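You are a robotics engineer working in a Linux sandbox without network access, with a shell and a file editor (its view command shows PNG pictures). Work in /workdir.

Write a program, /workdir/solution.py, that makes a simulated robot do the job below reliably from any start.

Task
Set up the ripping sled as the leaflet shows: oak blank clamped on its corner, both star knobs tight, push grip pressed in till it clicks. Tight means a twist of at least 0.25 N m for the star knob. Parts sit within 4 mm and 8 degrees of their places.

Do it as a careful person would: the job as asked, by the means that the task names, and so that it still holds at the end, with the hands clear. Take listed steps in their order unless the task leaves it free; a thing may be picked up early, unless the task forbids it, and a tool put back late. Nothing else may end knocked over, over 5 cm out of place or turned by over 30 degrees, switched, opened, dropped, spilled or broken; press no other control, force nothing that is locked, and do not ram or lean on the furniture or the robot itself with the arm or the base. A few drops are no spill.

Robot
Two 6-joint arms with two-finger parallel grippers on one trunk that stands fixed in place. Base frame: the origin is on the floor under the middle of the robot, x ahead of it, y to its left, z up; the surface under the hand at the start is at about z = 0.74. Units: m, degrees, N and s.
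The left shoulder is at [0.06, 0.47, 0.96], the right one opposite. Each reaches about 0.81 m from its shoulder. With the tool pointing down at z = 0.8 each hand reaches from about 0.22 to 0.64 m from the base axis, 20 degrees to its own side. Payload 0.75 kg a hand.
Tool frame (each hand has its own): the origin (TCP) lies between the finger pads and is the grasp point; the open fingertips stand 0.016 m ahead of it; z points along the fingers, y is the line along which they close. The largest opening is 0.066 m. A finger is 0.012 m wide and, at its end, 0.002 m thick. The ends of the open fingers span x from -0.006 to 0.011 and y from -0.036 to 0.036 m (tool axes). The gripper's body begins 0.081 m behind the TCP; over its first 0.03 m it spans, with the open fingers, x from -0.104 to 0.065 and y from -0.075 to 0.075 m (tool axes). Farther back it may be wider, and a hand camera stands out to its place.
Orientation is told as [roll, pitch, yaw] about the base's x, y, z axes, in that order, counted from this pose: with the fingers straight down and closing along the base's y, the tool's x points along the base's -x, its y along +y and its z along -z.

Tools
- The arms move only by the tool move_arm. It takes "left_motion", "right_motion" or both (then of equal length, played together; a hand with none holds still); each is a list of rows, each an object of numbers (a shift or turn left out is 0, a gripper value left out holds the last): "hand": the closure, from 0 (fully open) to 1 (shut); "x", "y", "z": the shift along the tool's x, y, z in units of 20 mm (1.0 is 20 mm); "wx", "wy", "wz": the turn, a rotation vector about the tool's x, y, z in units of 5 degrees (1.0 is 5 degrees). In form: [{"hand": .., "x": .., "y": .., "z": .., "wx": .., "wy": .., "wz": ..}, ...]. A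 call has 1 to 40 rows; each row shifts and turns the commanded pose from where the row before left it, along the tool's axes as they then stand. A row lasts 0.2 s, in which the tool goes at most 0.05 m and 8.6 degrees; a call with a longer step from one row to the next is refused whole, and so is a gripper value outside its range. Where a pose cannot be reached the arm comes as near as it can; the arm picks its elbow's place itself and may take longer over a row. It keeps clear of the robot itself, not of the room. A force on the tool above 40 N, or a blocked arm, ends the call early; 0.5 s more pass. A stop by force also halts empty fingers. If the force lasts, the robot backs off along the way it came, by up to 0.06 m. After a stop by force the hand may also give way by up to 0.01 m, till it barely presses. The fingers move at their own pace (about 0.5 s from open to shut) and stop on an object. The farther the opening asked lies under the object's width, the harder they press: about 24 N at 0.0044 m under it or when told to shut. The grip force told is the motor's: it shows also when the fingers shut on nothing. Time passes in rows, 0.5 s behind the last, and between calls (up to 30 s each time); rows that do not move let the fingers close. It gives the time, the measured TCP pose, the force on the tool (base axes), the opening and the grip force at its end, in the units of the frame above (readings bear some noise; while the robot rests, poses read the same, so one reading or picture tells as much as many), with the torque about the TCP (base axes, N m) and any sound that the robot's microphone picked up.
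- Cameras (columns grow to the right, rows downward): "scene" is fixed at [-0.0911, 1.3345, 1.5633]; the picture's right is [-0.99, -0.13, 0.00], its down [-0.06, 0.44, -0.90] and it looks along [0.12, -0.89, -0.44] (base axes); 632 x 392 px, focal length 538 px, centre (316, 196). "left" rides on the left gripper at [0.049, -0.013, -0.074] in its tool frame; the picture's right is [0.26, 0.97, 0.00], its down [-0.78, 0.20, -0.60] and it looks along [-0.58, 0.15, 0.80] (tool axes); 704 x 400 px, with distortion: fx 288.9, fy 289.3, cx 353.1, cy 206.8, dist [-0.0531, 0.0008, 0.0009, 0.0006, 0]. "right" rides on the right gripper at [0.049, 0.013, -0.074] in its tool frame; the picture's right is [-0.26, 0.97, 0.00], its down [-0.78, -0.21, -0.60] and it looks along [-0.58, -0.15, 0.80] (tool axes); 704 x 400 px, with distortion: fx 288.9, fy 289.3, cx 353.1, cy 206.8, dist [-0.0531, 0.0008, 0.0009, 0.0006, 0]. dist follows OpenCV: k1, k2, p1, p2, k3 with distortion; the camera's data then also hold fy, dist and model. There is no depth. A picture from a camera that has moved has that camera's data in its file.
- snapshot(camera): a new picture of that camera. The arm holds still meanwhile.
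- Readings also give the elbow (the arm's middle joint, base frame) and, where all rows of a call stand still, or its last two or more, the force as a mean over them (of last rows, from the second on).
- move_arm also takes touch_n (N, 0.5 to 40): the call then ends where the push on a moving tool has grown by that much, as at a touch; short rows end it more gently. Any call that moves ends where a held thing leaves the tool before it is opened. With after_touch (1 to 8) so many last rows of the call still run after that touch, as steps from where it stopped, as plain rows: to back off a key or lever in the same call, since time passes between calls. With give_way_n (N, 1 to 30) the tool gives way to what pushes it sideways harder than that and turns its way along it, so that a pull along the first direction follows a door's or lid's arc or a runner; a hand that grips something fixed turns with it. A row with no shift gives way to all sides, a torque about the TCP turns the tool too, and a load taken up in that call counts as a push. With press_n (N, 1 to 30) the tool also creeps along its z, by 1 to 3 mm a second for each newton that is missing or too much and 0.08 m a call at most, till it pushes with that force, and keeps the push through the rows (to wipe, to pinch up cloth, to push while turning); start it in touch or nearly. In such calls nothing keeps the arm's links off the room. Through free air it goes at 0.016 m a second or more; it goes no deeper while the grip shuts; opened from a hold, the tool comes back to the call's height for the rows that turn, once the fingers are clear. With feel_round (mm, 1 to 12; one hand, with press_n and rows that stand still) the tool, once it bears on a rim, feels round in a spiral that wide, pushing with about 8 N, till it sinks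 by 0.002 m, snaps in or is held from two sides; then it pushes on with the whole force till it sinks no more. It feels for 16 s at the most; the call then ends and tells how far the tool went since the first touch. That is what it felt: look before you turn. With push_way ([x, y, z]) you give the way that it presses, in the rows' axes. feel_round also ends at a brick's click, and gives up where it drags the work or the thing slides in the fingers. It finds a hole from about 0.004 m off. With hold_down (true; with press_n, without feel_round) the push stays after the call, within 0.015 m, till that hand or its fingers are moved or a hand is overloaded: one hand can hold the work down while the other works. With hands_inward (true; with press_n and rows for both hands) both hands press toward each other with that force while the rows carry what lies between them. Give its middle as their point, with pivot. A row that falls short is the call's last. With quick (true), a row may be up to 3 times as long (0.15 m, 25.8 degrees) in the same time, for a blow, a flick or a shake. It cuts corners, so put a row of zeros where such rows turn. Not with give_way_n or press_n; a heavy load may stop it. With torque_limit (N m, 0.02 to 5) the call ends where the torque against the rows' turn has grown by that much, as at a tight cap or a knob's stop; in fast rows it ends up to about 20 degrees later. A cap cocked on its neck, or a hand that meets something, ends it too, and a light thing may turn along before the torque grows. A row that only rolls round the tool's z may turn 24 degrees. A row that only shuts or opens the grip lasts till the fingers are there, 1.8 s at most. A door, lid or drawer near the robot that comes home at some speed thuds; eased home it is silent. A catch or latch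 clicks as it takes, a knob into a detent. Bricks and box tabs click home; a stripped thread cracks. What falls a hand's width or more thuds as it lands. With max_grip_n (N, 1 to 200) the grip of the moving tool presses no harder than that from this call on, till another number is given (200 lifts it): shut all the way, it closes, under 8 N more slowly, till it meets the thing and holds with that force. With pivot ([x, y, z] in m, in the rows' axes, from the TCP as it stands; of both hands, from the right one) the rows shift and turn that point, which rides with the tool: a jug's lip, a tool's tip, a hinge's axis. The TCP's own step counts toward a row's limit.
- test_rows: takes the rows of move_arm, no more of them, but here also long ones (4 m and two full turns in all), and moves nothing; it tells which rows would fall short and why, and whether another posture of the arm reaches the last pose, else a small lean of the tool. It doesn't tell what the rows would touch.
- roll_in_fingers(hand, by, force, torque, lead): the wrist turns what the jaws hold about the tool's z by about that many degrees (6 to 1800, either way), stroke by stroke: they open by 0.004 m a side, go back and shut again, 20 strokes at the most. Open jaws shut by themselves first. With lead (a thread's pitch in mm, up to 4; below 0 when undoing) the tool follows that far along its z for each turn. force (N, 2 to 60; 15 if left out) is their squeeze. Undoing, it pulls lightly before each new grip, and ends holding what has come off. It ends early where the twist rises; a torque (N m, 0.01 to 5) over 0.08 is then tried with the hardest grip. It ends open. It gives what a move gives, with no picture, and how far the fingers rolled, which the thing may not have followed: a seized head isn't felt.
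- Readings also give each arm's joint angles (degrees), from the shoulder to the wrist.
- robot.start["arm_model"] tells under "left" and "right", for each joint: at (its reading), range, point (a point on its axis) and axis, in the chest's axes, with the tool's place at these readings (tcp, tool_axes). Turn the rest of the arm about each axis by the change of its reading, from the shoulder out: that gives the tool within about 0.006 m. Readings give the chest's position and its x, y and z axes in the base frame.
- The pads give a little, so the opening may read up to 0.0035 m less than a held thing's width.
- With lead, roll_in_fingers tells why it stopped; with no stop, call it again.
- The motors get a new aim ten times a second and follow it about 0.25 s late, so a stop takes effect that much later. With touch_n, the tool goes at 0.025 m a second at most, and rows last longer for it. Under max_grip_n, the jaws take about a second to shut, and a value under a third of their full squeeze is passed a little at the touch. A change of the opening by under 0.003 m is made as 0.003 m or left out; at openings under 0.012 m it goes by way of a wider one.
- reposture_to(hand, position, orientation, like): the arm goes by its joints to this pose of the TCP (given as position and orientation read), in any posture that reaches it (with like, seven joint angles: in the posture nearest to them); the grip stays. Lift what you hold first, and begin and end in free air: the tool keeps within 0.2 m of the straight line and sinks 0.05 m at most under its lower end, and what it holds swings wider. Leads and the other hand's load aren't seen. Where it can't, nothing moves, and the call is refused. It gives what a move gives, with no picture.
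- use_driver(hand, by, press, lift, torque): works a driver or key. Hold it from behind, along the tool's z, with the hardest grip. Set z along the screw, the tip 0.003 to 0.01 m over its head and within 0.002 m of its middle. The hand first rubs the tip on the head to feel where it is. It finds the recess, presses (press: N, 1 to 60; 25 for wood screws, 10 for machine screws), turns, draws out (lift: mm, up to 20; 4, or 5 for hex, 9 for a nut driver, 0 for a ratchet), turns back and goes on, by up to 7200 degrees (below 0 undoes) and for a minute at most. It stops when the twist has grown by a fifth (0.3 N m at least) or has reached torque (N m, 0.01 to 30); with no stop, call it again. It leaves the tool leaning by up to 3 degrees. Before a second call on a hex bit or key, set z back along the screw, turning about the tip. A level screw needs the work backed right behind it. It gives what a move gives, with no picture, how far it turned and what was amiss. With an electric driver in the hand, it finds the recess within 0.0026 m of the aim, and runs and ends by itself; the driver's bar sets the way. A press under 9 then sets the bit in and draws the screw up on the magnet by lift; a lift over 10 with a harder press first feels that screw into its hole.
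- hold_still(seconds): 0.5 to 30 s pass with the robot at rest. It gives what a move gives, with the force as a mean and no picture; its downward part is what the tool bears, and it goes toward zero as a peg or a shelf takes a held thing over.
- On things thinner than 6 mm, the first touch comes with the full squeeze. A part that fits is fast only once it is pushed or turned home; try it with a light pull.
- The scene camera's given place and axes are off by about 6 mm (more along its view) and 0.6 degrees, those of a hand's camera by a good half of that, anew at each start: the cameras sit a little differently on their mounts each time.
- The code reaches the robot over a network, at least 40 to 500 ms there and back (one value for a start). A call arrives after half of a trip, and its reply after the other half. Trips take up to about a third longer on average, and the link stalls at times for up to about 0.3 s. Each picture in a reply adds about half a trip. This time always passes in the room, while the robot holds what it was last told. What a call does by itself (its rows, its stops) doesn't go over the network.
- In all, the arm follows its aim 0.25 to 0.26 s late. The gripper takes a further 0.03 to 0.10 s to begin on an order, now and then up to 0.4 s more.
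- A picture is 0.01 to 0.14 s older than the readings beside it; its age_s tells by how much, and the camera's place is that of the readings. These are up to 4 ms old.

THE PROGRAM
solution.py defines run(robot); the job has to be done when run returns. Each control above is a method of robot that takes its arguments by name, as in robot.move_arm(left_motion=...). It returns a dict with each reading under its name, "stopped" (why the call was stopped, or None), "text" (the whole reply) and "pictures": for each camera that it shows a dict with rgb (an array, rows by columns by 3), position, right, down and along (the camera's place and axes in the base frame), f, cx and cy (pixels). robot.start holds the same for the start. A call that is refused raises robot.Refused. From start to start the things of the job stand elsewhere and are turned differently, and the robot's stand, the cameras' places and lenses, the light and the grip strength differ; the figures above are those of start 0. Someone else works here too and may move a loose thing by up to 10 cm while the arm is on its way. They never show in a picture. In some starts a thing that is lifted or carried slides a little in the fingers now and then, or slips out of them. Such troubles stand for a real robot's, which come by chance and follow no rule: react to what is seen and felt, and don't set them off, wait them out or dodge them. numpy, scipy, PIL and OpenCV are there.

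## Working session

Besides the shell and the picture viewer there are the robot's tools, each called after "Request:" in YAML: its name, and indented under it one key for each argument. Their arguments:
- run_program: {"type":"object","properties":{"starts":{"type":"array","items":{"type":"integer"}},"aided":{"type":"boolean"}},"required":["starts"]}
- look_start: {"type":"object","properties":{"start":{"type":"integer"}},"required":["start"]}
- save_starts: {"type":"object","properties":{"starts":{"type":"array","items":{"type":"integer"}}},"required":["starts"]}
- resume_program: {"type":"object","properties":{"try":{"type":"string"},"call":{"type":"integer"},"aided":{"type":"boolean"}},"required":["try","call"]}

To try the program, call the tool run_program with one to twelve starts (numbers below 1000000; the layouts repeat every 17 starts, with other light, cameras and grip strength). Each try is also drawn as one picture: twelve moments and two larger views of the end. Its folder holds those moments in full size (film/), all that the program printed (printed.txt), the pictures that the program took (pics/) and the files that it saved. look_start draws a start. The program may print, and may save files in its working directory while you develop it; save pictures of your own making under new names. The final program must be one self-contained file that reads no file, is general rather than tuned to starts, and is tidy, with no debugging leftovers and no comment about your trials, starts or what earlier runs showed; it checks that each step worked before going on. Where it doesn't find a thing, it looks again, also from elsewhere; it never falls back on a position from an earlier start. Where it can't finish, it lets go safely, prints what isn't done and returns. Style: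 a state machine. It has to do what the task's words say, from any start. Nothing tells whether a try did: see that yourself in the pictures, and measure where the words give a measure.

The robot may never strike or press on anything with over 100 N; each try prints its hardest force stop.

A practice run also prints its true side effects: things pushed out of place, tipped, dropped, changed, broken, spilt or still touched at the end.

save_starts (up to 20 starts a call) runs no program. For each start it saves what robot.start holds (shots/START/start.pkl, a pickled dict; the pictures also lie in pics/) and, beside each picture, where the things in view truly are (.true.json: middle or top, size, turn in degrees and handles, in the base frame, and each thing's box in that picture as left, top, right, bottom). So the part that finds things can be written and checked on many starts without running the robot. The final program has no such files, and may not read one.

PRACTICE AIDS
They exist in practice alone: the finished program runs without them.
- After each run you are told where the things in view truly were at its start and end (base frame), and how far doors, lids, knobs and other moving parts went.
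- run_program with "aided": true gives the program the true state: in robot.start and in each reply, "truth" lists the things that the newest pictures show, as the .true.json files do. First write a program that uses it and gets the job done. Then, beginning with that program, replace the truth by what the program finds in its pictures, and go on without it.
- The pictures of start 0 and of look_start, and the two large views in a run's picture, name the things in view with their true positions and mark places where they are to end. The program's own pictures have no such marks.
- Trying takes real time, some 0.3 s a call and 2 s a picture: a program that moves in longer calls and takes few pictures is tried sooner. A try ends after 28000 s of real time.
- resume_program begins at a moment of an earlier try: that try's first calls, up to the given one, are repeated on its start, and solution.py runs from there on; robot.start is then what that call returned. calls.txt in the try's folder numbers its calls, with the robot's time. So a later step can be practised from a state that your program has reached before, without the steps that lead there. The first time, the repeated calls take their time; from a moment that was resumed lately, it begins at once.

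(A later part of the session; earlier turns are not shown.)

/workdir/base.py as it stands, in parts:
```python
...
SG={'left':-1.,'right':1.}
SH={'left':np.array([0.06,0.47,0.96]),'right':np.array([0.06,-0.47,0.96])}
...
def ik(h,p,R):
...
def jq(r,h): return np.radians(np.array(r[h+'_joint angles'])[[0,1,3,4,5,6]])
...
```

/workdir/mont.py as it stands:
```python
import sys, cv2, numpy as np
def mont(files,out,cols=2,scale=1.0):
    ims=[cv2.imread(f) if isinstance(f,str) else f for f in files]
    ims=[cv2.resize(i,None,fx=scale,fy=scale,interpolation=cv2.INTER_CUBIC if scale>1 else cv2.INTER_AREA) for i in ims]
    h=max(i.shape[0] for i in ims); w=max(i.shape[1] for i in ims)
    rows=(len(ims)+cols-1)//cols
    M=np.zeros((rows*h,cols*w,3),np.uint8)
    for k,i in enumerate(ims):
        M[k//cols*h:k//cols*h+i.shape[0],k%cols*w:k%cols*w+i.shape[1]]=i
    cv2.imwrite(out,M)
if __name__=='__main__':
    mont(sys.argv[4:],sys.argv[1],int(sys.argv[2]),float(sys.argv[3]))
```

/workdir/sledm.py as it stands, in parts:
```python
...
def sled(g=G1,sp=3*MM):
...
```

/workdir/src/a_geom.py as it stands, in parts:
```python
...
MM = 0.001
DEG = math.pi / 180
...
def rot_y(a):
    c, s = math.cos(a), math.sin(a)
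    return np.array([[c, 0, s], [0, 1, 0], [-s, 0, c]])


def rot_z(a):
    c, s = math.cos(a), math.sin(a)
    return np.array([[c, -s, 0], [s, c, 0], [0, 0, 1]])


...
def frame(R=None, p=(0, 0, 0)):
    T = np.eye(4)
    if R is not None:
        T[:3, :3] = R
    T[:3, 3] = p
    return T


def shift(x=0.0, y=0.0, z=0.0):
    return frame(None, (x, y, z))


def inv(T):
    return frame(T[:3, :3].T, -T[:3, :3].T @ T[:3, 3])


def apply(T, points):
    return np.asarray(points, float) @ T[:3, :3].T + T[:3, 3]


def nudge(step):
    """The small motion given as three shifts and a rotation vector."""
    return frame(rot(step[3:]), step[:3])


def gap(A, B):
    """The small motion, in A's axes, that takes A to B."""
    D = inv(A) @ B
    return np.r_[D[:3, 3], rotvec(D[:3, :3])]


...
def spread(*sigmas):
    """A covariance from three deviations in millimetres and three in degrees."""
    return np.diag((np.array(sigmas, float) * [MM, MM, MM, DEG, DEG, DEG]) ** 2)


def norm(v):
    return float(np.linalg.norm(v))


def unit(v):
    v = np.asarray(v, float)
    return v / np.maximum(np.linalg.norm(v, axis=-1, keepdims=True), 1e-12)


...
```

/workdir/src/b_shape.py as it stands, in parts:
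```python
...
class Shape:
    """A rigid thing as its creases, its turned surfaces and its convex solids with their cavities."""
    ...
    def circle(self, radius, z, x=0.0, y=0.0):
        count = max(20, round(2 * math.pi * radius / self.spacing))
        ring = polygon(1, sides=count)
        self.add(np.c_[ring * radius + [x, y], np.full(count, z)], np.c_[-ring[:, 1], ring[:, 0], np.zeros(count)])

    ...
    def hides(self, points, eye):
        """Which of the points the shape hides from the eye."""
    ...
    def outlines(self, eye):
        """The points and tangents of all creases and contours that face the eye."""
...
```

View /workdir/v/a.png

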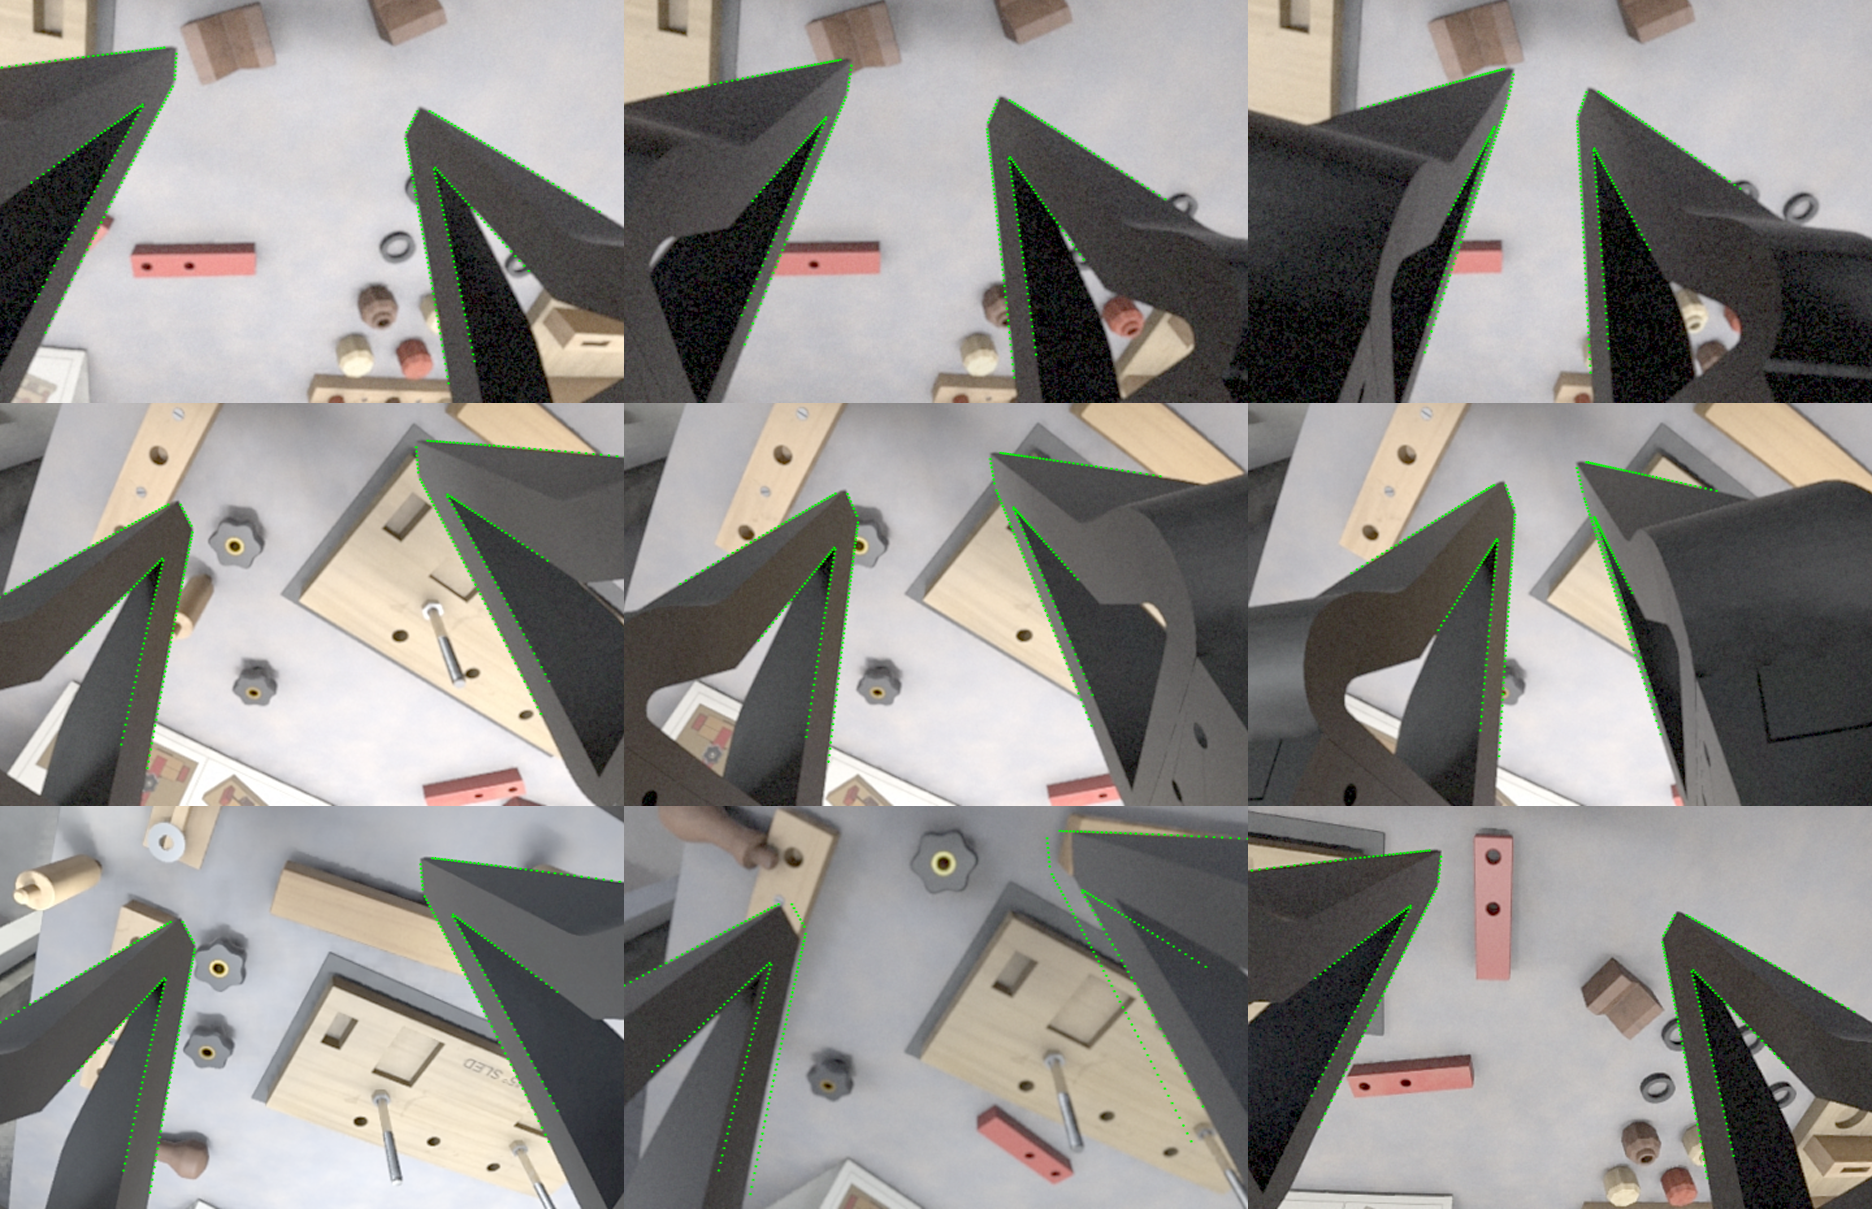

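```bash
cd /workdir
cat > src/c_view.py <<'E'
from b_shape import *


# ---------------------------------------------------------------- pictures

class View:
    """One picture of a hand camera, with its lens and the pixels that the fingers leave free."""

    BINS = 8

    def __init__(self, picture):
        self.focal = np.array([picture["f"], picture.get("fy", picture["f"])], float)
        self.centre = np.array([picture["cx"], picture["cy"]], float)
        self.dist = np.array(picture.get("dist", np.zeros(5)), float)
        self.rgb = np.asarray(picture["rgb"])
        self.image = cv2.GaussianBlur(self.rgb.astype(np.float32), (0, 0), 0.6)
        self.free = np.ones(self.rgb.shape[:2], np.uint8)
        self.fields = {}

    def pixels(self, points):
        z = np.maximum(points[..., 2], 1e-4)
        x, y = points[..., 0] / z, points[..., 1] / z
        r2 = np.minimum(x * x + y * y, 4.0)
        k1, k2, p1, p2, k3 = self.dist
        gain = 1 + r2 * (k1 + r2 * (k2 + r2 * k3))
        bent = [x * gain + 2 * p1 * x * y + p2 * (r2 + 2 * x * x), y * gain + p1 * (r2 + 2 * y * y) + 2 * p2 * x * y]
        return np.stack(bent, -1) * self.focal + self.centre

    def rays(self, pixels):
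        K = np.array([[self.focal[0], 0, self.centre[0]], [0, self.focal[1], self.centre[1]], [0, 0, 1]])
        flat = cv2.undistortPointsIter(np.asarray(pixels, float).reshape(-1, 1, 2), K, self.dist, None, None,
                                       (3, 30, 1e-9))[:, 0]
        return np.c_[flat, np.ones(len(flat))]

    def cell(self, pixels):
        """Rows and columns of the pixels, and whether they lie in the free part of the picture."""
        height, width = self.free.shape
        col, row = np.rint(np.clip(pixels[..., 0], 0, width - 1)), np.rint(np.clip(pixels[..., 1], 0, height - 1))
        col, row = col.astype(int), row.astype(int)
        return row, col, (col > 1) & (col < width - 2) & (row > 1) & (row < height - 2) & (self.free[row, col] > 0)

    def shows(self, pixels):
        return self.cell(pixels)[2]

    def field(self, blur):
        """For each direction of the normal, how near each pixel lies to a clear edge."""
        if blur not in self.fields:
            smooth = cv2.GaussianBlur(self.image, (0, 0), 0.8)
            level = 0.03 * smooth.mean(2) + 2
            gx, gy = cv2.Sobel(smooth, -1, 1, 0, scale=1 / 8), cv2.Sobel(smooth, -1, 0, 1, scale=1 / 8)
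            xx, xy, yy = (gx * gx).mean(2), (gx * gy).mean(2), (gy * gy).mean(2)
            power = (xx + yy) / level ** 2
            clear = power / (power + 1) * cv2.erode(self.free, np.ones((3, 3), np.uint8))
            angle = 0.5 * np.arctan2(2 * xy, xx - yy)
            disc = cv2.getStructuringElement(cv2.MORPH_ELLIPSE, (2 * (blur // 2) + 1,) * 2)
            layers = [(clear * np.cos(angle - k * math.pi / self.BINS) ** 12).astype(np.float32)
                      for k in range(self.BINS)]
            self.fields[blur] = np.array([cv2.GaussianBlur(cv2.dilate(layer, disc), (0, 0), blur / 3)
                                          for layer in layers])
        return self.fields[blur]


def scan(view, shape, pose, motions, blur, most=160):
    """Scores the shape at pose @ motion for many small motions at once."""
    points, tangents = shape.outlines(inv(pose)[:3, 3])
    every = max(1, len(points) // most)
    points, tangents = points[::every], tangents[::every]
    poses = pose @ np.asarray(motions)
    turn = poses[:, :3, :3].transpose(0, 2, 1)
    seen = points @ turn + poses[:, None, :3, 3]
    at = view.pixels(seen)
    along = view.pixels(seen + 1e-4 * tangents @ turn) - at
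    bins = np.rint(np.arctan2(along[..., 0], -along[..., 1]) * view.BINS / math.pi).astype(int) % view.BINS
    row, col, shown = view.cell(at)
    shown &= seen[..., 2] > 0.02
    return (view.field(blur)[bins, row, col] * shown).sum(1) / (shown.sum(1) + 0.1 * len(points) + 1e-9)


def peaks(scores, motions, count, apart):
    """The best motions that differ from each other by more than so many metres."""
    marks = np.asarray(motions)[:, :3] @ np.array([[0.03, 0, 0, 1], [0, 0.03, 0, 1]]).T
    scores, best = np.array(scores), []
    while len(best) < count and scores.max() > 0:
        k = int(scores.argmax())
        best.append(motions[k])
        scores[np.abs(marks - marks[k]).max((1, 2)) < apart] = 0
    return best


def probe(view, shape, pose, reach, others):
    """Looks across the shape's outlines for edges: their offsets, their clearness, and how a motion shifts them."""
    points, tangents = shape.outlines(inv(pose)[:3, 3])
    seen = apply(pose, points)
    at = view.pixels(seen)
    ok = view.shows(at) & (seen[:, 2] > 0.02)
    for other, other_pose in others:
        back = inv(other_pose)
        ok[ok] = ~other.hides(apply(back, seen[ok]), back[:3, 3])
    if not ok.any():
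        return np.zeros((0, 6)), np.zeros((0, 1)), np.zeros((0, 1))
    points, tangents, seen, at = points[ok], tangents[ok], seen[ok], at[ok]
    along = unit(view.pixels(seen + 1e-4 * tangents @ pose[:3, :3].T) - at)
    across = np.c_[along[:, 1], -along[:, 0]]
    rate = np.stack([((view.pixels(seen + 1e-5 * pose[:3, k]) - at) * across).sum(1) / 1e-5 for k in range(3)], 1)
    step = 0.5 if reach < 5 else 1.0
    offsets = np.arange(-reach - 1.0, reach + 1.01, step)
    line = at[:, None] + offsets[None, :, None] * across[:, None]
    profile = sum(cv2.remap(view.image, (line + side * along[:, None]).astype(np.float32), None, cv2.INTER_CUBIC,
                            borderMode=cv2.BORDER_REPLICATE) for side in (-1, 0, 1)) / 3
    slope = np.linalg.norm(profile[:, 2:] - profile[:, :-2], axis=2) / (2 * step * math.sqrt(3))
    slope *= view.shows(line[:, 1:-1])
    before, here, after = slope[:, :-2], slope[:, 1:-1], slope[:, 2:]
    peak = (here > before) & (here >= after) & (before > 0) & (after > 0)
    found = offsets[2:-2] + peak * step * 0.5 * (before - after) / np.minimum(before - 2 * here + after, -1e-6)
    power = (peak * here / (0.03 * profile[:, 2:-2].mean(2) + 2)) ** 2
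    return np.c_[rate, np.cross(points, rate)], found, power / (1 + power)


class Match:
    """A shape laid over the edges of one picture or more: its pose, what they tell of it, and how well it fits."""

    def __init__(self, pose, info, score, count):
        self.pose, self.info, self.score, self.count = pose, info, score, count

    @property
    def merit(self):
        return self.score * self.count / (self.count + 15)


def fit(sights, shape, prior, cov, widths=(4, 2, 1.2, 0.8), start=None):
    """Fits the shape's pose to sights, each a view, its camera's pose and the (shape, pose) pairs in the way."""
    pose = prior if start is None else start
    stiffness = np.linalg.inv(cov)
    for width in widths:
        probes = []
        for view, camera, others in sights:
            back = inv(camera)
            probes.append(probe(view, shape, back @ pose, max(3, round(2.5 * width)),
                                [(other, back @ where) for other, where in others]))
        probes = [p for p in probes if len(p[0])]
        if not probes:
            return Match(prior, np.zeros((6, 6)), 0.0, 0)
        rate, found, clear = (np.vstack(part) for part in zip(*probes))
        step, pull = np.zeros(6), stiffness @ gap(pose, prior)
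        for _ in range(5):
            weights = clear * np.exp(-0.5 * ((found - (rate @ step)[:, None]) / width) ** 2)
            total = weights.sum(1)
            trust = total / (total + 0.3) / (3 * width ** 2)
            info = rate.T @ (rate * trust[:, None])
            step = np.linalg.solve(info + stiffness, rate.T @ (trust * (weights * found).sum(1) / (total + 1e-9)) + pull)
        pose = pose @ nudge(step)
    return Match(pose, info, float(weights.max(1).mean()), len(rate))
E
cat > src/d_hand.py <<'E'
from c_view import *


# ---------------------------------------------------------------- the gripper

OPEN = 0.0661
TIP = 0.016
TIP_X = 0.0036
# A finger's corners in millimetres: x, distance out from its pad, z.
FINGER_EDGES = [((-1.3, -0.3, 16.0), (8.4, -0.3, 16.0)), ((-1.3, -0.3, 16.0), (-22.9, 6.0, -43.3)),
                ((8.4, 2.3, 16.0), (17.3, 21.4, -28.3)), ((2.4, 1.8, -1.7), (-12.8, 6.0, -43.3)),
                ((2.4, 1.8, -1.7), (9.5, 5.5, -38.3))]
FINGER_BLADE = [(-1.3, -0.3, 16), (8.4, -0.3, 16), (8.4, 2.3, 16), (-1.3, 2.3, 16), (19, 5, -34), (18.5, 24, -34),
                (-30, 8, -62), (-20, 30, -62), (16, 8, -62), (16, 34, -62)]
FINGER_ROOT = [(x, y, z) for y in (6, 26) for x, z in ((19, -34), (27, -42), (28, -51), (22, -58), (14, -70), (-10, -70))]


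def on_fingers(corners, width):
    """The corners on both fingers at this opening, in the tool's frame."""
    points = np.array(corners, float) * MM + [0, width / 2, 0]
    return points, points * [1, -1, 1]


def finger_shape(width):
    shape = Shape(1.5 * MM)
    for edge in FINGER_EDGES:
        for a, b in on_fingers(edge, width):
            shape.line(a, b)
    return shape


def free_pixels(view, mount, width):
    """Marks the pixels that the fingers don't cover."""
    free = np.ones(view.free.shape, np.uint8)
    share = np.linspace(0, 1, 9)[:, None, None, None]
    for corners in (FINGER_BLADE, FINGER_ROOT):
        for points in on_fingers(corners, width):
            seen = apply(inv(mount), (points[:, None] * share + points[None] * (1 - share)).reshape(-1, 3))
            seen = seen[np.hypot(seen[:, 0], seen[:, 1]) < 2 * seen[:, 2]]
            if len(seen):
                cv2.fillConvexPoly(free, cv2.convexHull(np.rint(view.pixels(seen)).astype(np.int32)), 0)
    return cv2.erode(free, np.ones((5, 5), np.uint8))


def find_mount(views, width, told):
    """Where the camera truly sits in the tool's frame, from the fingers' edges in its pictures."""
    shape, steps = finger_shape(width), np.arange(-14, 14.1, 2) * MM
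    motions = np.array([shift(x, y, z) for x in steps for y in steps for z in steps])
    scores = sum(scan(view, shape, inv(told), motions, 9, 100) for view in views)
    sights = [(view, told, []) for view in views]
    best = max((fit(sights, shape, np.eye(4), spread(6, 6, 6, 0.5, 0.5, 0.5), (5, 3, 2, 1.2, 0.8, 0.8), motion)
                for motion in peaks(scores, motions, 5, 3 * MM)), key=lambda match: match.score)
    return inv(best.pose) @ told, best.score
E
cat > dev.py <<'E'
import sys,pickle,time
sys.path.insert(0,'/workdir/src')
from d_hand import *
from mont import mont
np.set_printoptions(precision=2,suppress=True,linewidth=200)
U6=np.array([MM,MM,MM,DEG,DEG,DEG])
def given(pic):
    R=np.array([pic['right'],pic['down'],pic['along']]).T; u,_,v=np.linalg.svd(R); return frame(u@v,pic['position'])
def readpose(d,h):
    return frame(Rotation.from_euler('xyz',d[h+'_orientation'],degrees=True).as_matrix()@np.diag([-1.,1,-1]),d[h+'_position'])
def draw(view,items,scale=2,gam=0.7,crop=None,mask=False):
    im=(255*(view.rgb[...,::-1]/255.)**gam).astype(np.uint8)
    if mask: im[view.free==0]=im[view.free==0]//2+np.array([60,0,0],np.uint8)
    im=cv2.resize(im,None,fx=scale,fy=scale,interpolation=cv2.INTER_CUBIC)
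    for k,(sh,T) in enumerate(items):
        P,_=sh.outlines(inv(T)[:3,3]); C=apply(T,P); uv=view.pixels(C); ok=view.shows(uv)&(C[:,2]>0.02)
        for j,(s2,T2) in enumerate(items):
            if j!=k: Ti=inv(T2); ok[ok]&=~s2.hides(apply(Ti,C[ok]),Ti[:3,3])
        for u in uv[ok]: cv2.circle(im,tuple(np.rint(((u+.5)*scale-.5)*16).astype(int).tolist()),10,[(0,255,0),(255,255,0),(0,255,255),(255,0,255)][k%4],-1,cv2.LINE_AA,4)
    if crop is not None:
        x0,y0,x1,y1=crop; im=im[max(0,int(y0*scale)):int(y1*scale),max(0,int(x0*scale)):int(x1*scale)]
    return im
E
cat > /tmp/a.py <<'E'
from dev import *
M={};ims=[]
for st in (0,3,6,10):
    log=pickle.load(open(f'runs/008_start{st}/log.pkl','rb'))
    for h in('left','right'):
        ds=[d for d in log if d['h']==h and d['tag']=='sled']
        told=inv(readpose(ds[0],h))@given(ds[0]['pic'])
        for k in(0,3):
            t=time.time(); m,s=find_mount([View(d['pic']) for d in ds[k:k+3]],ds[0][h+'_width'],told)
            print(st,h,gap(told,m)/U6,round(s,2),round(time.time()-t,2))
        M[st,h]=m
        if st in(6,0):
          for d in [d for d in log if d['tag'][0]=='f' and d['h']==h][:3]:
            v=View(d['pic']); v.free=free_pixels(v,m,d[h+'_width']); ims.append(draw(v,[],0.8,0.5,mask=True))
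pickle.dump(M,open('v/mounts008.pkl','wb')); mont(ims,'v/a.png',3)
E
./py /tmp/a.py
```

```text
0 left [ 1.59 -1.9  -1.01 -0.24  0.11 -0.07] 0.77 0.66
0 left [ 1.59 -1.89 -1.   -0.24  0.1  -0.07] 0.74 0.61
0 right [ 0.66  0.74 -2.01  0.24  0.35 -0.09] 0.87 0.64
0 right [ 0.59  0.68 -2.06  0.19  0.38 -0.1 ] 0.82 0.61
3 left [-1.12 -2.64  2.36 -0.58  0.12 -0.21] 0.79 0.63
3 left [-1.12 -2.66  2.45 -0.55  0.13 -0.19] 0.87 0.63
3 right [-0.8  -3.24 -0.65  0.4  -0.05  0.14] 0.88 0.63
3 right [-0.81 -3.22 -0.64  0.42 -0.04  0.14] 0.89 0.61
6 left [ 3.76 -0.11  3.   -0.13 -0.03 -0.03] 0.84 0.64
6 left [ 3.81 -0.09  2.98 -0.13 -0.04 -0.01] 0.82 0.61
6 right [-1.   -2.33 16.26 -0.2   0.23 -0.09] 0.76 0.61
6 right [-1.08 -2.39 16.26 -0.29  0.32 -0.06] 0.69 0.62
10 left [-1.6  -0.05 -1.99 -0.2   0.59 -0.3 ] 0.82 0.68
10 left [-1.56 -0.08 -1.99 -0.22  0.57 -0.31] 0.81 0.63
10 right [ 0.94 -0.39  7.53 -0.43 -0.23 -0.  ] 0.74 0.66
10 right [ 0.84 -0.41  7.47 -0.47 -0.18 -0.02] 0.77 0.65
```

View /workdir/v/a.png

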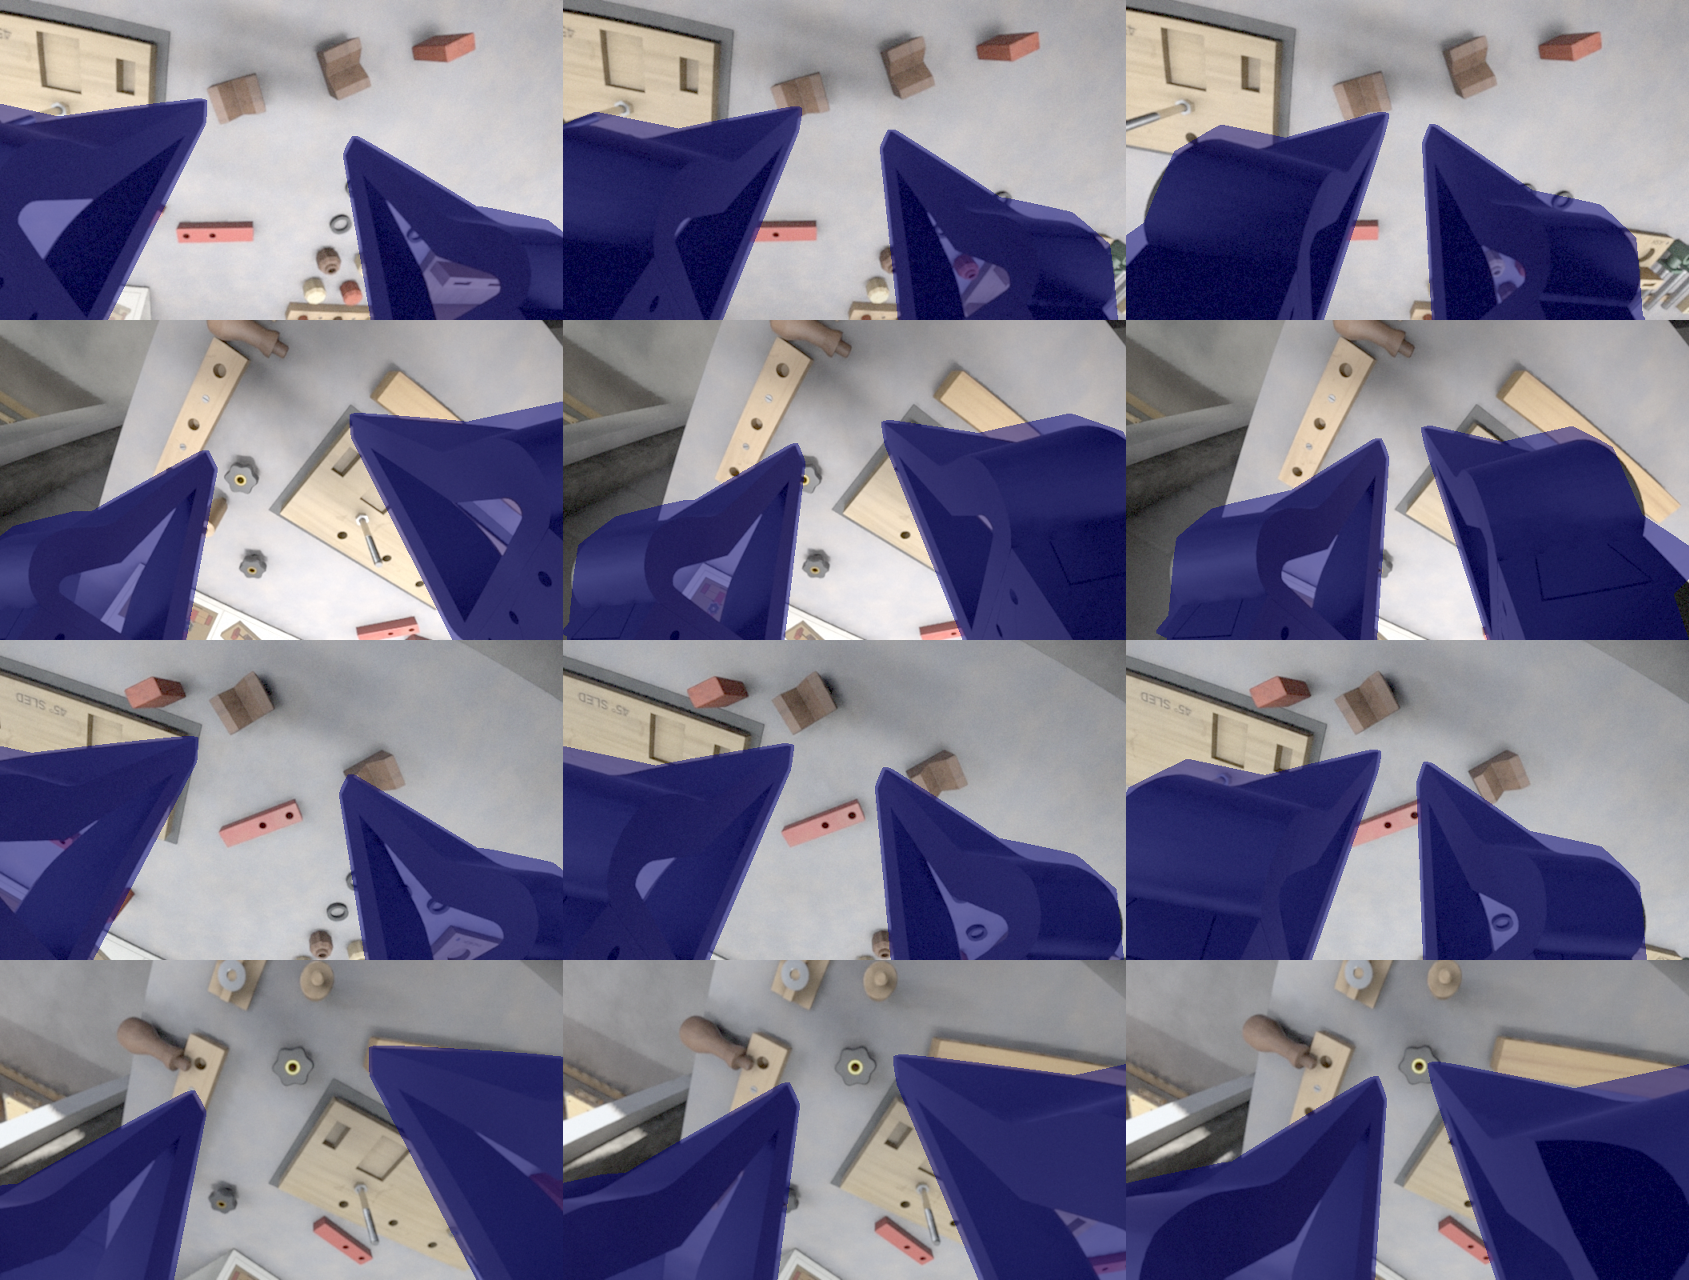

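```bash
cd /workdir && python - <<'E'
import re
s=open('src/d_hand.py').read()
old=s[s.index('def find_mount'):]
new='''def find_mount(views, width, told):
    """Where the camera truly sits in the tool's frame, from the fingers' edges in its pictures."""
    shape = finger_shape(width)
    across, along = np.arange(-10, 10.1, 2) * MM, np.arange(-24, 24.1, 3) * MM
    motions = np.array([shift(*told[:3, :3] @ (x, y, z)) for x in across for y in across for z in along])
    scores = sum(scan(view, shape, inv(told), motions, 9, 100) for view in views)
    sights = [(view, told, []) for view in views]
    best = max((fit(sights, shape, np.eye(4), spread(8, 8, 8, 0.5, 0.5, 0.5), (5, 3, 2, 1.2, 0.8, 0.8), motion)
                for motion in peaks(scores, motions, 5, 3 * MM)), key=lambda match: match.score)
    return inv(best.pose) @ told, best.score
'''
s=s.replace(old,new).replace("for y in (6, 26) for","for y in (6, 28) for")
open('src/d_hand.py','w').write(s)
E
cat > /tmp/a.py <<'E'
from dev import *
import sledm
S=sledm.sled()
M=pickle.load(open('v/mounts008.pkl','rb'))
out={}
mot=np.array([frame(rot_z(a*DEG),(x*MM,y*MM,z*MM)) for a in range(-12,13,3) for x in range(-42,43,6) for y in range(-42,43,6) for z in(-20,0,20)])
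for st in (0,3,6,10):
    log=pickle.load(open(f'runs/008_start{st}/log.pkl','rb'))
    c=[t['centre'] for d in log for t in d['truth'] if t['name']=='ripping sled'][0]; W=shift(c[0],c[1],.761)
    for h in('left','right'):
        L=[];t=time.time()
        for d in [d for d in log if d['h']==h and d['tag']=='sled']:
            v=View(d['pic']); v.free=free_pixels(v,M[st,h],d[h+'_width'])
            cam=readpose(d,h)@M[st,h]
            sc=scan(v,S,inv(cam)@W,mot,13)
            r=max((fit([(v,cam,[])],S,W,spread(30,30,30,5,5,8),(8,5,3,2,1.2,.8,.8),W@m) for m in peaks(sc,mot,4,8*MM)),key=lambda m:m.merit)
            L.append(dict(q=np.radians(np.array(d[h+'_joint angles'])[[0,1,3,4,5,6]]),read=readpose(d,h),seen=inv(cam)@r.pose,info=r.info,score=r.score,count=r.count,cq=d['cq']))
        print(st,h,round(time.time()-t,1),np.array([l['score'] for l in L]))
        out[st,h]=(W,M[st,h],L)
pickle.dump(out,open('v/obs008.pkl','wb'))
E
./py /tmp/a.py
```

```text
0 left 7.5 [0.83 0.78 0.87 0.75 0.83 0.82 0.81 0.76 0.79 0.82 0.83 0.84 0.8  0.76 0.77 0.87 0.81 0.85 0.84 0.81 0.84 0.77]
0 right 6.9 [0.86 0.58 0.9  0.84 0.82 0.85 0.9  0.87 0.82 0.85 0.85 0.83 0.81 0.84 0.9  0.8  0.63 0.8  0.77 0.87 0.85 0.82]
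3 left 7.4 [0.88 0.89 0.9  0.86 0.89 0.87 0.85 0.87 0.88 0.88 0.86 0.88 0.89 0.85 0.87 0.88 0.91 0.85 0.84 0.92 0.55 0.86]
3 right 6.9 [0.9  0.85 0.84 0.86 0.85 0.9  0.85 0.85 0.9  0.91 0.91 0.85 0.81 0.85 0.91 0.9  0.87 0.83 0.87 0.88 0.84 0.87]
6 left 7.0 [0.89 0.84 0.79 0.85 0.87 0.85 0.89 0.87 0.81 0.89 0.56 0.82 0.86 0.9  0.87 0.87 0.85 0.85 0.8  0.85 0.86 0.86]
6 right 7.3 [0.75 0.81 0.75 0.79 0.75 0.82 0.56 0.83 0.85 0.82 0.82 0.76 0.78 0.76 0.77 0.82 0.78 0.76 0.8  0.77 0.81 0.84]
10 left 7.4 [0.85 0.84 0.87 0.88 0.82 0.91 0.84 0.9  0.9  0.87 0.83 0.84 0.89 0.92 0.89 0.86 0.93 0.86 0.86 0.92 0.92 0.87]
10 right 7.5 [0.81 0.83 0.83 0.81 0.76 0.76 0.8  0.88 0.83 0.8  0.5  0.82 0.83 0.85 0.81 0.89 0.81 0.85 0.79 0.79 0.77 0.77]
```

```bash
cd /workdir && cat > armfit.py <<'E'
from dev import *
import base
from scipy.optimize import least_squares
obs=pickle.load(open('v/obs008.pkl','rb'))
def chain(h,q,ln=(0,0,0,0)):
    s=base.SG[h]; T=frame(None,base.SH[h]); F=[]
    for k,(o,r) in enumerate((((0,0,0),rot_z(s*q[0])),((0,0,0),rot_y(q[1])),((0.05955+ln[0],0,0.3+ln[1]),rot_y(q[2])),((0,0,0.3+ln[2]),rot_z(s*q[3])),((0,0,0),rot_y(q[4])),((0,0,0),rot_z(s*q[5])))):
        T=T@frame(r,o); F.append(T)
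    return F,T@shift(0,0,0.2+ln[3])
def lever(h,q):
    F,T=chain(h,q); s=base.SG[h]
    ms=[(1,0.79,(0.01,0,0.21)),(2,0.32,(0,0,0.1)),(3,0.41,(0,0,0.26)),(5,0.85,(-0.012,0,0.1))]
    tau=np.zeros(6)
    for k in range(6):
        ax=F[k][:3,1] if k in(1,2,4) else s*F[k][:3,2]
        for j,m,c in ms:
            if j>=k: tau[k]+=ax@np.cross(apply(F[j],c)-F[k][:3,3],[0,0,-9.81*m])
    return tau
G=dict(off=(6,4*DEG),base=(3,6*MM),tilt=(2,.3*DEG),mt=(3,1.5*MM),mr=(3,.4*DEG),flex=(6,1*DEG),gain=(6,.02),ln=(4,2*MM),play=(6,.3*DEG),s1=(6,1*DEG),c1=(6,1*DEG),s2=(6,.3*DEG),c2=(6,.3*DEG),sg=(6,.5*DEG))
def run(use,verbose=False):
    R=[]
    for (st,h),(W,M,L) in obs.items():
        L=[l for l in L if l['score']>0.7]
        for l in L:
            if 'tau' not in l:
                l['tau']=lever(h,l['q']); l['qq']=base.ik(h,l['read'][:3,3],l['read'][:3,:3]) 
                l['res']=inv(chain(h,l['q'])[1])@l['read']
                l['cov']=np.linalg.inv(l['info'])+spread(.15,.15,.15,.04,.04,.04); l['L']=np.linalg.cholesky(np.linalg.inv(l['cov'])).T
        def unpack(x):
            p={k:np.zeros(n) for k,(n,s) in G.items()};i=0
            for k in use: n,s=G[k]; p[k]=x[i:i+n]*s; i+=n
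            return p
        def errs(x):
            p=unpack(x); out=[]
            for l in L:
                q=l['q']; q=q+p['off']+p['flex']*l['tau']+p['gain']*(q-[.5,.5,1.3,0,1.3,0])+p['play']*np.tanh((l['cq']-q)/.002)+p['s1']*np.sin(q)+p['c1']*np.cos(q)+p['s2']*np.sin(2*q)+p['c2']*np.cos(2*q)+p['sg']*np.tanh(l['tau']/.03)
                B=shift(*base.SH[h])@nudge(np.r_[p['base'],p['tilt'],0])@shift(*-base.SH[h])
                cam=B@chain(h,q,p['ln'])[1]@l['res']@M@nudge(np.r_[p['mt'],p['mr']])
                out.append((gap(l['seen'],inv(cam)@W),gap(cam@inv(M),W@inv(l['seen'])@inv(M))))
            return np.array(out)
        s=least_squares(lambda x:np.r_[np.concatenate([l['L']@e for l,e in zip(L,errs(x)[:,0])]),x],np.zeros(sum(G[k][0] for k in use)),method='lm')
        e=errs(s.x); R.append(np.r_[np.sqrt((e[:,1]**2).mean(0))/U6,2*s.cost/len(L)/6])
        if verbose: print(st,h,{k:v/(MM if k in('base','mt','ln') else .01 if k=='gain' else DEG) for k,v in unpack(s.x).items() if k in use},R[-1][-1].round(1))
    print(use,np.mean(R,0))
if __name__=='__main__':
    b=['off','base','mt','mr']
    run(b)
    for k in('flex','gain','ln','tilt','play','sg'): run(b+[k])
    run(b+['flex','gain'],True)
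E
./py armfit.py
```

```text
['off', 'base', 'mt', 'mr'] [0.51 0.62 0.52 0.17 0.15 0.07 1.07]
['off', 'base', 'mt', 'mr', 'flex'] [0.49 0.62 0.52 0.16 0.15 0.07 0.98]
['off', 'base', 'mt', 'mr', 'gain'] [0.5  0.61 0.52 0.16 0.15 0.07 0.96]
['off', 'base', 'mt', 'mr', 'ln'] [0.51 0.62 0.52 0.16 0.15 0.07 1.04]
['off', 'base', 'mt', 'mr', 'tilt'] [0.35 0.44 0.43 0.11 0.09 0.06 0.71]
['off', 'base', 'mt', 'mr', 'play'] [0.5  0.61 0.51 0.16 0.15 0.07 0.99]
['off', 'base', 'mt', 'mr', 'sg'] [0.51 0.62 0.52 0.16 0.15 0.07 1.03]
0 left {'off': array([ 0.45,  0.54, -0.01, -1.78,  1.78,  1.69]), 'base': array([ 6.02, -2.21,  2.08]), 'mt': array([ 0.53, -0.04,  0.35]), 'mr': array([-0.02, -0.08, -0.13]), 'flex': array([ 0.  , -0.07,  0.05,  0.24,  0.29,  0.58]), 'gain': array([-0.04,  0.62,  0.19, -0.19,  0.39, -0.01])} 1.3
0 right {'off': array([ 1.24,  1.71, -1.19, -3.83, -1.31, -5.46]), 'base': array([-1.98,  0.67,  2.45]), 'mt': array([ 0.87,  0.96, -0.14]), 'mr': array([ 0.19, -0.  , -0.27]), 'flex': array([ 0.  , -0.15,  0.27,  0.26, -0.05,  0.47]), 'gain': array([-0.25,  1.29,  0.46,  0.6 ,  0.28,  0.02])} 1.2
3 left {'off': array([-0.28,  0.27,  0.09,  1.15,  1.43, -1.42]), 'base': array([6.09, 1.96, 0.64]), 'mt': array([-0.04,  0.37,  0.19]), 'mr': array([ 0.07, -0.03,  0.03]), 'flex': array([ 0.  , -0.04,  0.03,  0.03, -0.23, -0.54]), 'gain': array([ 0.13,  0.18, -0.15,  0.14, -0.2 ,  0.02])} 0.5
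3 right {'off': array([-0.31, -0.01,  0.11,  0.94, -0.5 , -0.12]), 'base': array([-0.51, -0.49, -0.45]), 'mt': array([ 0.25,  0.51, -0.89]), 'mr': array([ 0.03,  0.03, -0.03]), 'flex': array([ 0.  , -0.03,  0.05,  0.12, -0.07, -0.2 ]), 'gain': array([ 0.05,  0.44,  0.08,  0.2 ,  0.07, -0.02])} 0.5
6 left {'off': array([-1.84, -0.34,  0.34,  5.6 , -0.51,  1.85]), 'base': array([-1.88,  3.71, -1.23]), 'mt': array([ 0.27,  0.85, -1.16]), 'mr': array([ 0.05, -0.04, -0.13]), 'flex': array([ 0.  ,  0.01, -0.05, -0.27,  0.02, -0.43]), 'gain': array([-0.27, -0.1 , -0.04, -0.05,  0.09, -0.05])} 0.6
6 right {'off': array([ 1.1 ,  1.5 , -0.41, -3.23,  0.65,  0.08]), 'base': array([1.39, 0.95, 4.57]), 'mt': array([ 0.54, -0.96,  0.89]), 'mr': array([ 0.02, -0.1 , -0.13]), 'flex': array([ 0.  , -0.08, -0.01,  0.24,  0.61,  0.21]), 'gain': array([-0.09,  0.8 ,  0.29, -0.07,  0.52,  0.01])} 1.3
10 left {'off': array([ 0.58,  0.13, -0.04, -1.75,  0.68, -2.7 ]), 'base': array([ 2.24, -0.64,  0.75]), 'mt': array([-0.31,  0.36,  0.25]), 'mr': array([0.16, 0.05, 0.1 ]), 'flex': array([ 0.  ,  0.01, -0.02, -0.05,  0.02,  0.12]), 'gain': array([ 0.1 ,  0.02,  0.05, -0.05,  0.02, -0.02])} 0.8
10 right {'off': array([-0.26,  0.74, -0.68,  1.04, -0.91,  2.99]), 'base': array([-6.26, -1.77,  0.25]), 'mt': array([ 0.01,  0.24, -0.24]), 'mr': array([0.13, 0.  , 0.1 ]), 'flex': array([ 0.  , -0.06,  0.  , -0.15, -0.03, -0.14]), 'gain': array([-0.03,  0.45,  0.03, -0.1 , -0.03,  0.04])} 0.8
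['off', 'base', 'mt', 'mr', 'flex', 'gain'] [0.49 0.6  0.52 0.16 0.14 0.07 0.87]
```

```bash
cd /workdir && cat > /tmp/a.py <<'E'
from dev import *
import base,armfit
for st in (0,3,6,10):
    log=pickle.load(open(f'runs/008_start{st}/log.pkl','rb'))
    for d in (log[0],log[10],log[-10]):
        h=d['h'];C=frame(np.array(d['chest axes']).T,d['chest position'])
        T=armfit.chain(h,base.jq(d,h))[1]
        print(st,h,d['chest position'],d['chest axes'],gap(C@shift(0,0,-.96)@T,readpose(d,h))/U6)
s=pickle.load(open('shots/3/start.pkl','rb'))
print(s['arm_model']['right']); print({k:v for k,v in s.items() if k not in('pictures','arm_model','text')})
E
./py /tmp/a.py
```

```text
0 left [-0.0, 0.0001, 0.9601] [[1.0, 0.0, 0.0], [0.0, 1.0, 0.0], [0.0, 0.0, 1.0]] [-0.4   0.03 -0.13  0.04 -0.02 -0.1 ]
0 left [-0.0, 0.0001, 0.9601] [[1.0, 0.0, 0.0], [0.0, 1.0, 0.0], [0.0, 0.0, 1.0]] [-0.01 -0.47 -0.8   0.07 -0.11  0.  ]
0 right [-0.0, 0.0001, 0.9601] [[1.0, 0.0, 0.0], [0.0, 1.0, 0.0], [0.0, 0.0, 1.0]] [-0.41  0.24 -0.58 -0.09 -0.07  0.07]
3 left [-0.0, 0.0001, 0.96] [[1.0, 0.0, 0.0], [0.0, 1.0, 0.0], [0.0, 0.0, 1.0]] [ 0.27  0.1  -0.01 -0.09 -0.05 -0.  ]
3 left [-0.0, 0.0001, 0.96] [[1.0, 0.0, 0.0], [0.0, 1.0, 0.0], [0.0, 0.0, 1.0]] [ 0.13  0.03 -0.4   0.    0.03 -0.1 ]
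3 right [-0.0, 0.0001, 0.96] [[1.0, 0.0, 0.0], [0.0, 1.0, 0.0], [0.0, 0.0, 1.0]] [-0.37 -0.05 -0.11  0.05 -0.07 -0.04]
6 left [-0.0001, -0.0001, 0.9601] [[1.0, 0.0, 0.0], [0.0, 1.0, 0.0], [0.0, 0.0, 1.0]] [-0.06  0.29 -0.39  0.03 -0.05  0.01]
6 left [-0.0001, -0.0001, 0.9601] [[1.0, 0.0, 0.0], [0.0, 1.0, 0.0], [0.0, 0.0, 1.0]] [-0.24  0.57 -0.16  0.01 -0.03 -0.07]
6 right [-0.0001, -0.0001, 0.9601] [[1.0, 0.0, 0.0], [0.0, 1.0, 0.0], [0.0, 0.0, 1.0]] [-0.01 -0.11  0.26  0.09  0.01  0.12]
10 left [0.0001, -0.0, 0.9599] [[1.0, 0.0, 0.0], [0.0, 1.0, 0.0], [0.0, 0.0, 1.0]] [-0.14 -0.51 -0.51  0.08 -0.06  0.01]
10 left [0.0001, -0.0, 0.9599] [[1.0, 0.0, 0.0], [0.0, 1.0, 0.0], [0.0, 0.0, 1.0]] [-0.25  0.23 -0.93 -0.09 -0.12 -0.07]
10 right [0.0001, -0.0, 0.9599] [[1.0, 0.0, 0.0], [0.0, 1.0, 0.0], [0.0, 0.0, 1.0]] [ 0.21  0.25  0.07 -0.05  0.02  0.07]
{'at': [51.81, 16.42, 0.0, 69.06, 0.15, 95.67, 51.34], 'range': [[-175.0, 175.0], [-104.0, 70.0], [0.0, 0.0], [2.0, 178.0], [-175.0, 175.0], [-105.0, 126.0], [-175.0, 175.0]], 'point': [[0.06, -0.47, -0.0481], [0.06, -0.47, 0.0], [0.06, -0.47, 0.0], [0.1477, -0.3584, 0.2709], [0.271, -0.2017, 0.2867], [0.3326, -0.1234, 0.2946], [0.3311, -0.1249, 0.1898]], 'axis': [[0.0, 0.0, 1.0], [-0.786, 0.6182, 0.0], [0.0, 0.0, 0.0], [-0.786, 0.6182, 0.0], [0.6163, 0.7836, 0.0788], [-0.7861, 0.6181, 0.0026], [-0.0145, -0.0142, -0.9998]], 'slides': [False, False, False, False, False, False, False], 'tcp': [0.3298, -0.1262, 0.0949], 'tool_axes': [[-0.9999, -0.0075, 0.0138], [-0.0077, 0.9999, -0.0141], [-0.0137, -0.0142, -0.9998]]}
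{'stopped': None, 'clock': 0.0, 'left_position': [0.3304, 0.1242, 0.9989], 'left_orientation': [0.9, 0.9, -0.1], 'left_wrist_force': [0.2, 0.6, -0.5], 'left_ft_torque': [0.01, 0.0, 0.03], 'left_width': 0.066, 'left_grip_force': 0.0, 'left_joint angles': [51.9, 17.1, 0.0, 78.8, 0.1, 85.4, 51.7], 'left_elbow': [0.149, 0.356, 1.229], 'right_position': [0.3299, -0.126, 1.0549], 'right_orientation': [-0.8, 0.8, 0.5], 'right_wrist_force': [-0.1, -0.1, -0.7], 'right_ft_torque': [-0.02, 0.0, 0.01], 'right_width': 0.066, 'right_grip_force': 0.1, 'right_joint angles': [51.8, 16.4, 0.0, 69.1, 0.1, 95.7, 51.3], 'right_elbow': [0.1483, -0.3581, 1.2311], 'chest position': [-0.0, 0.0001, 0.96], 'chest axes': [[1.0, 0.0004, 0.0], [-0.0004, 1.0, 0.0], [0.0, 0.0, 1.0]]}
```

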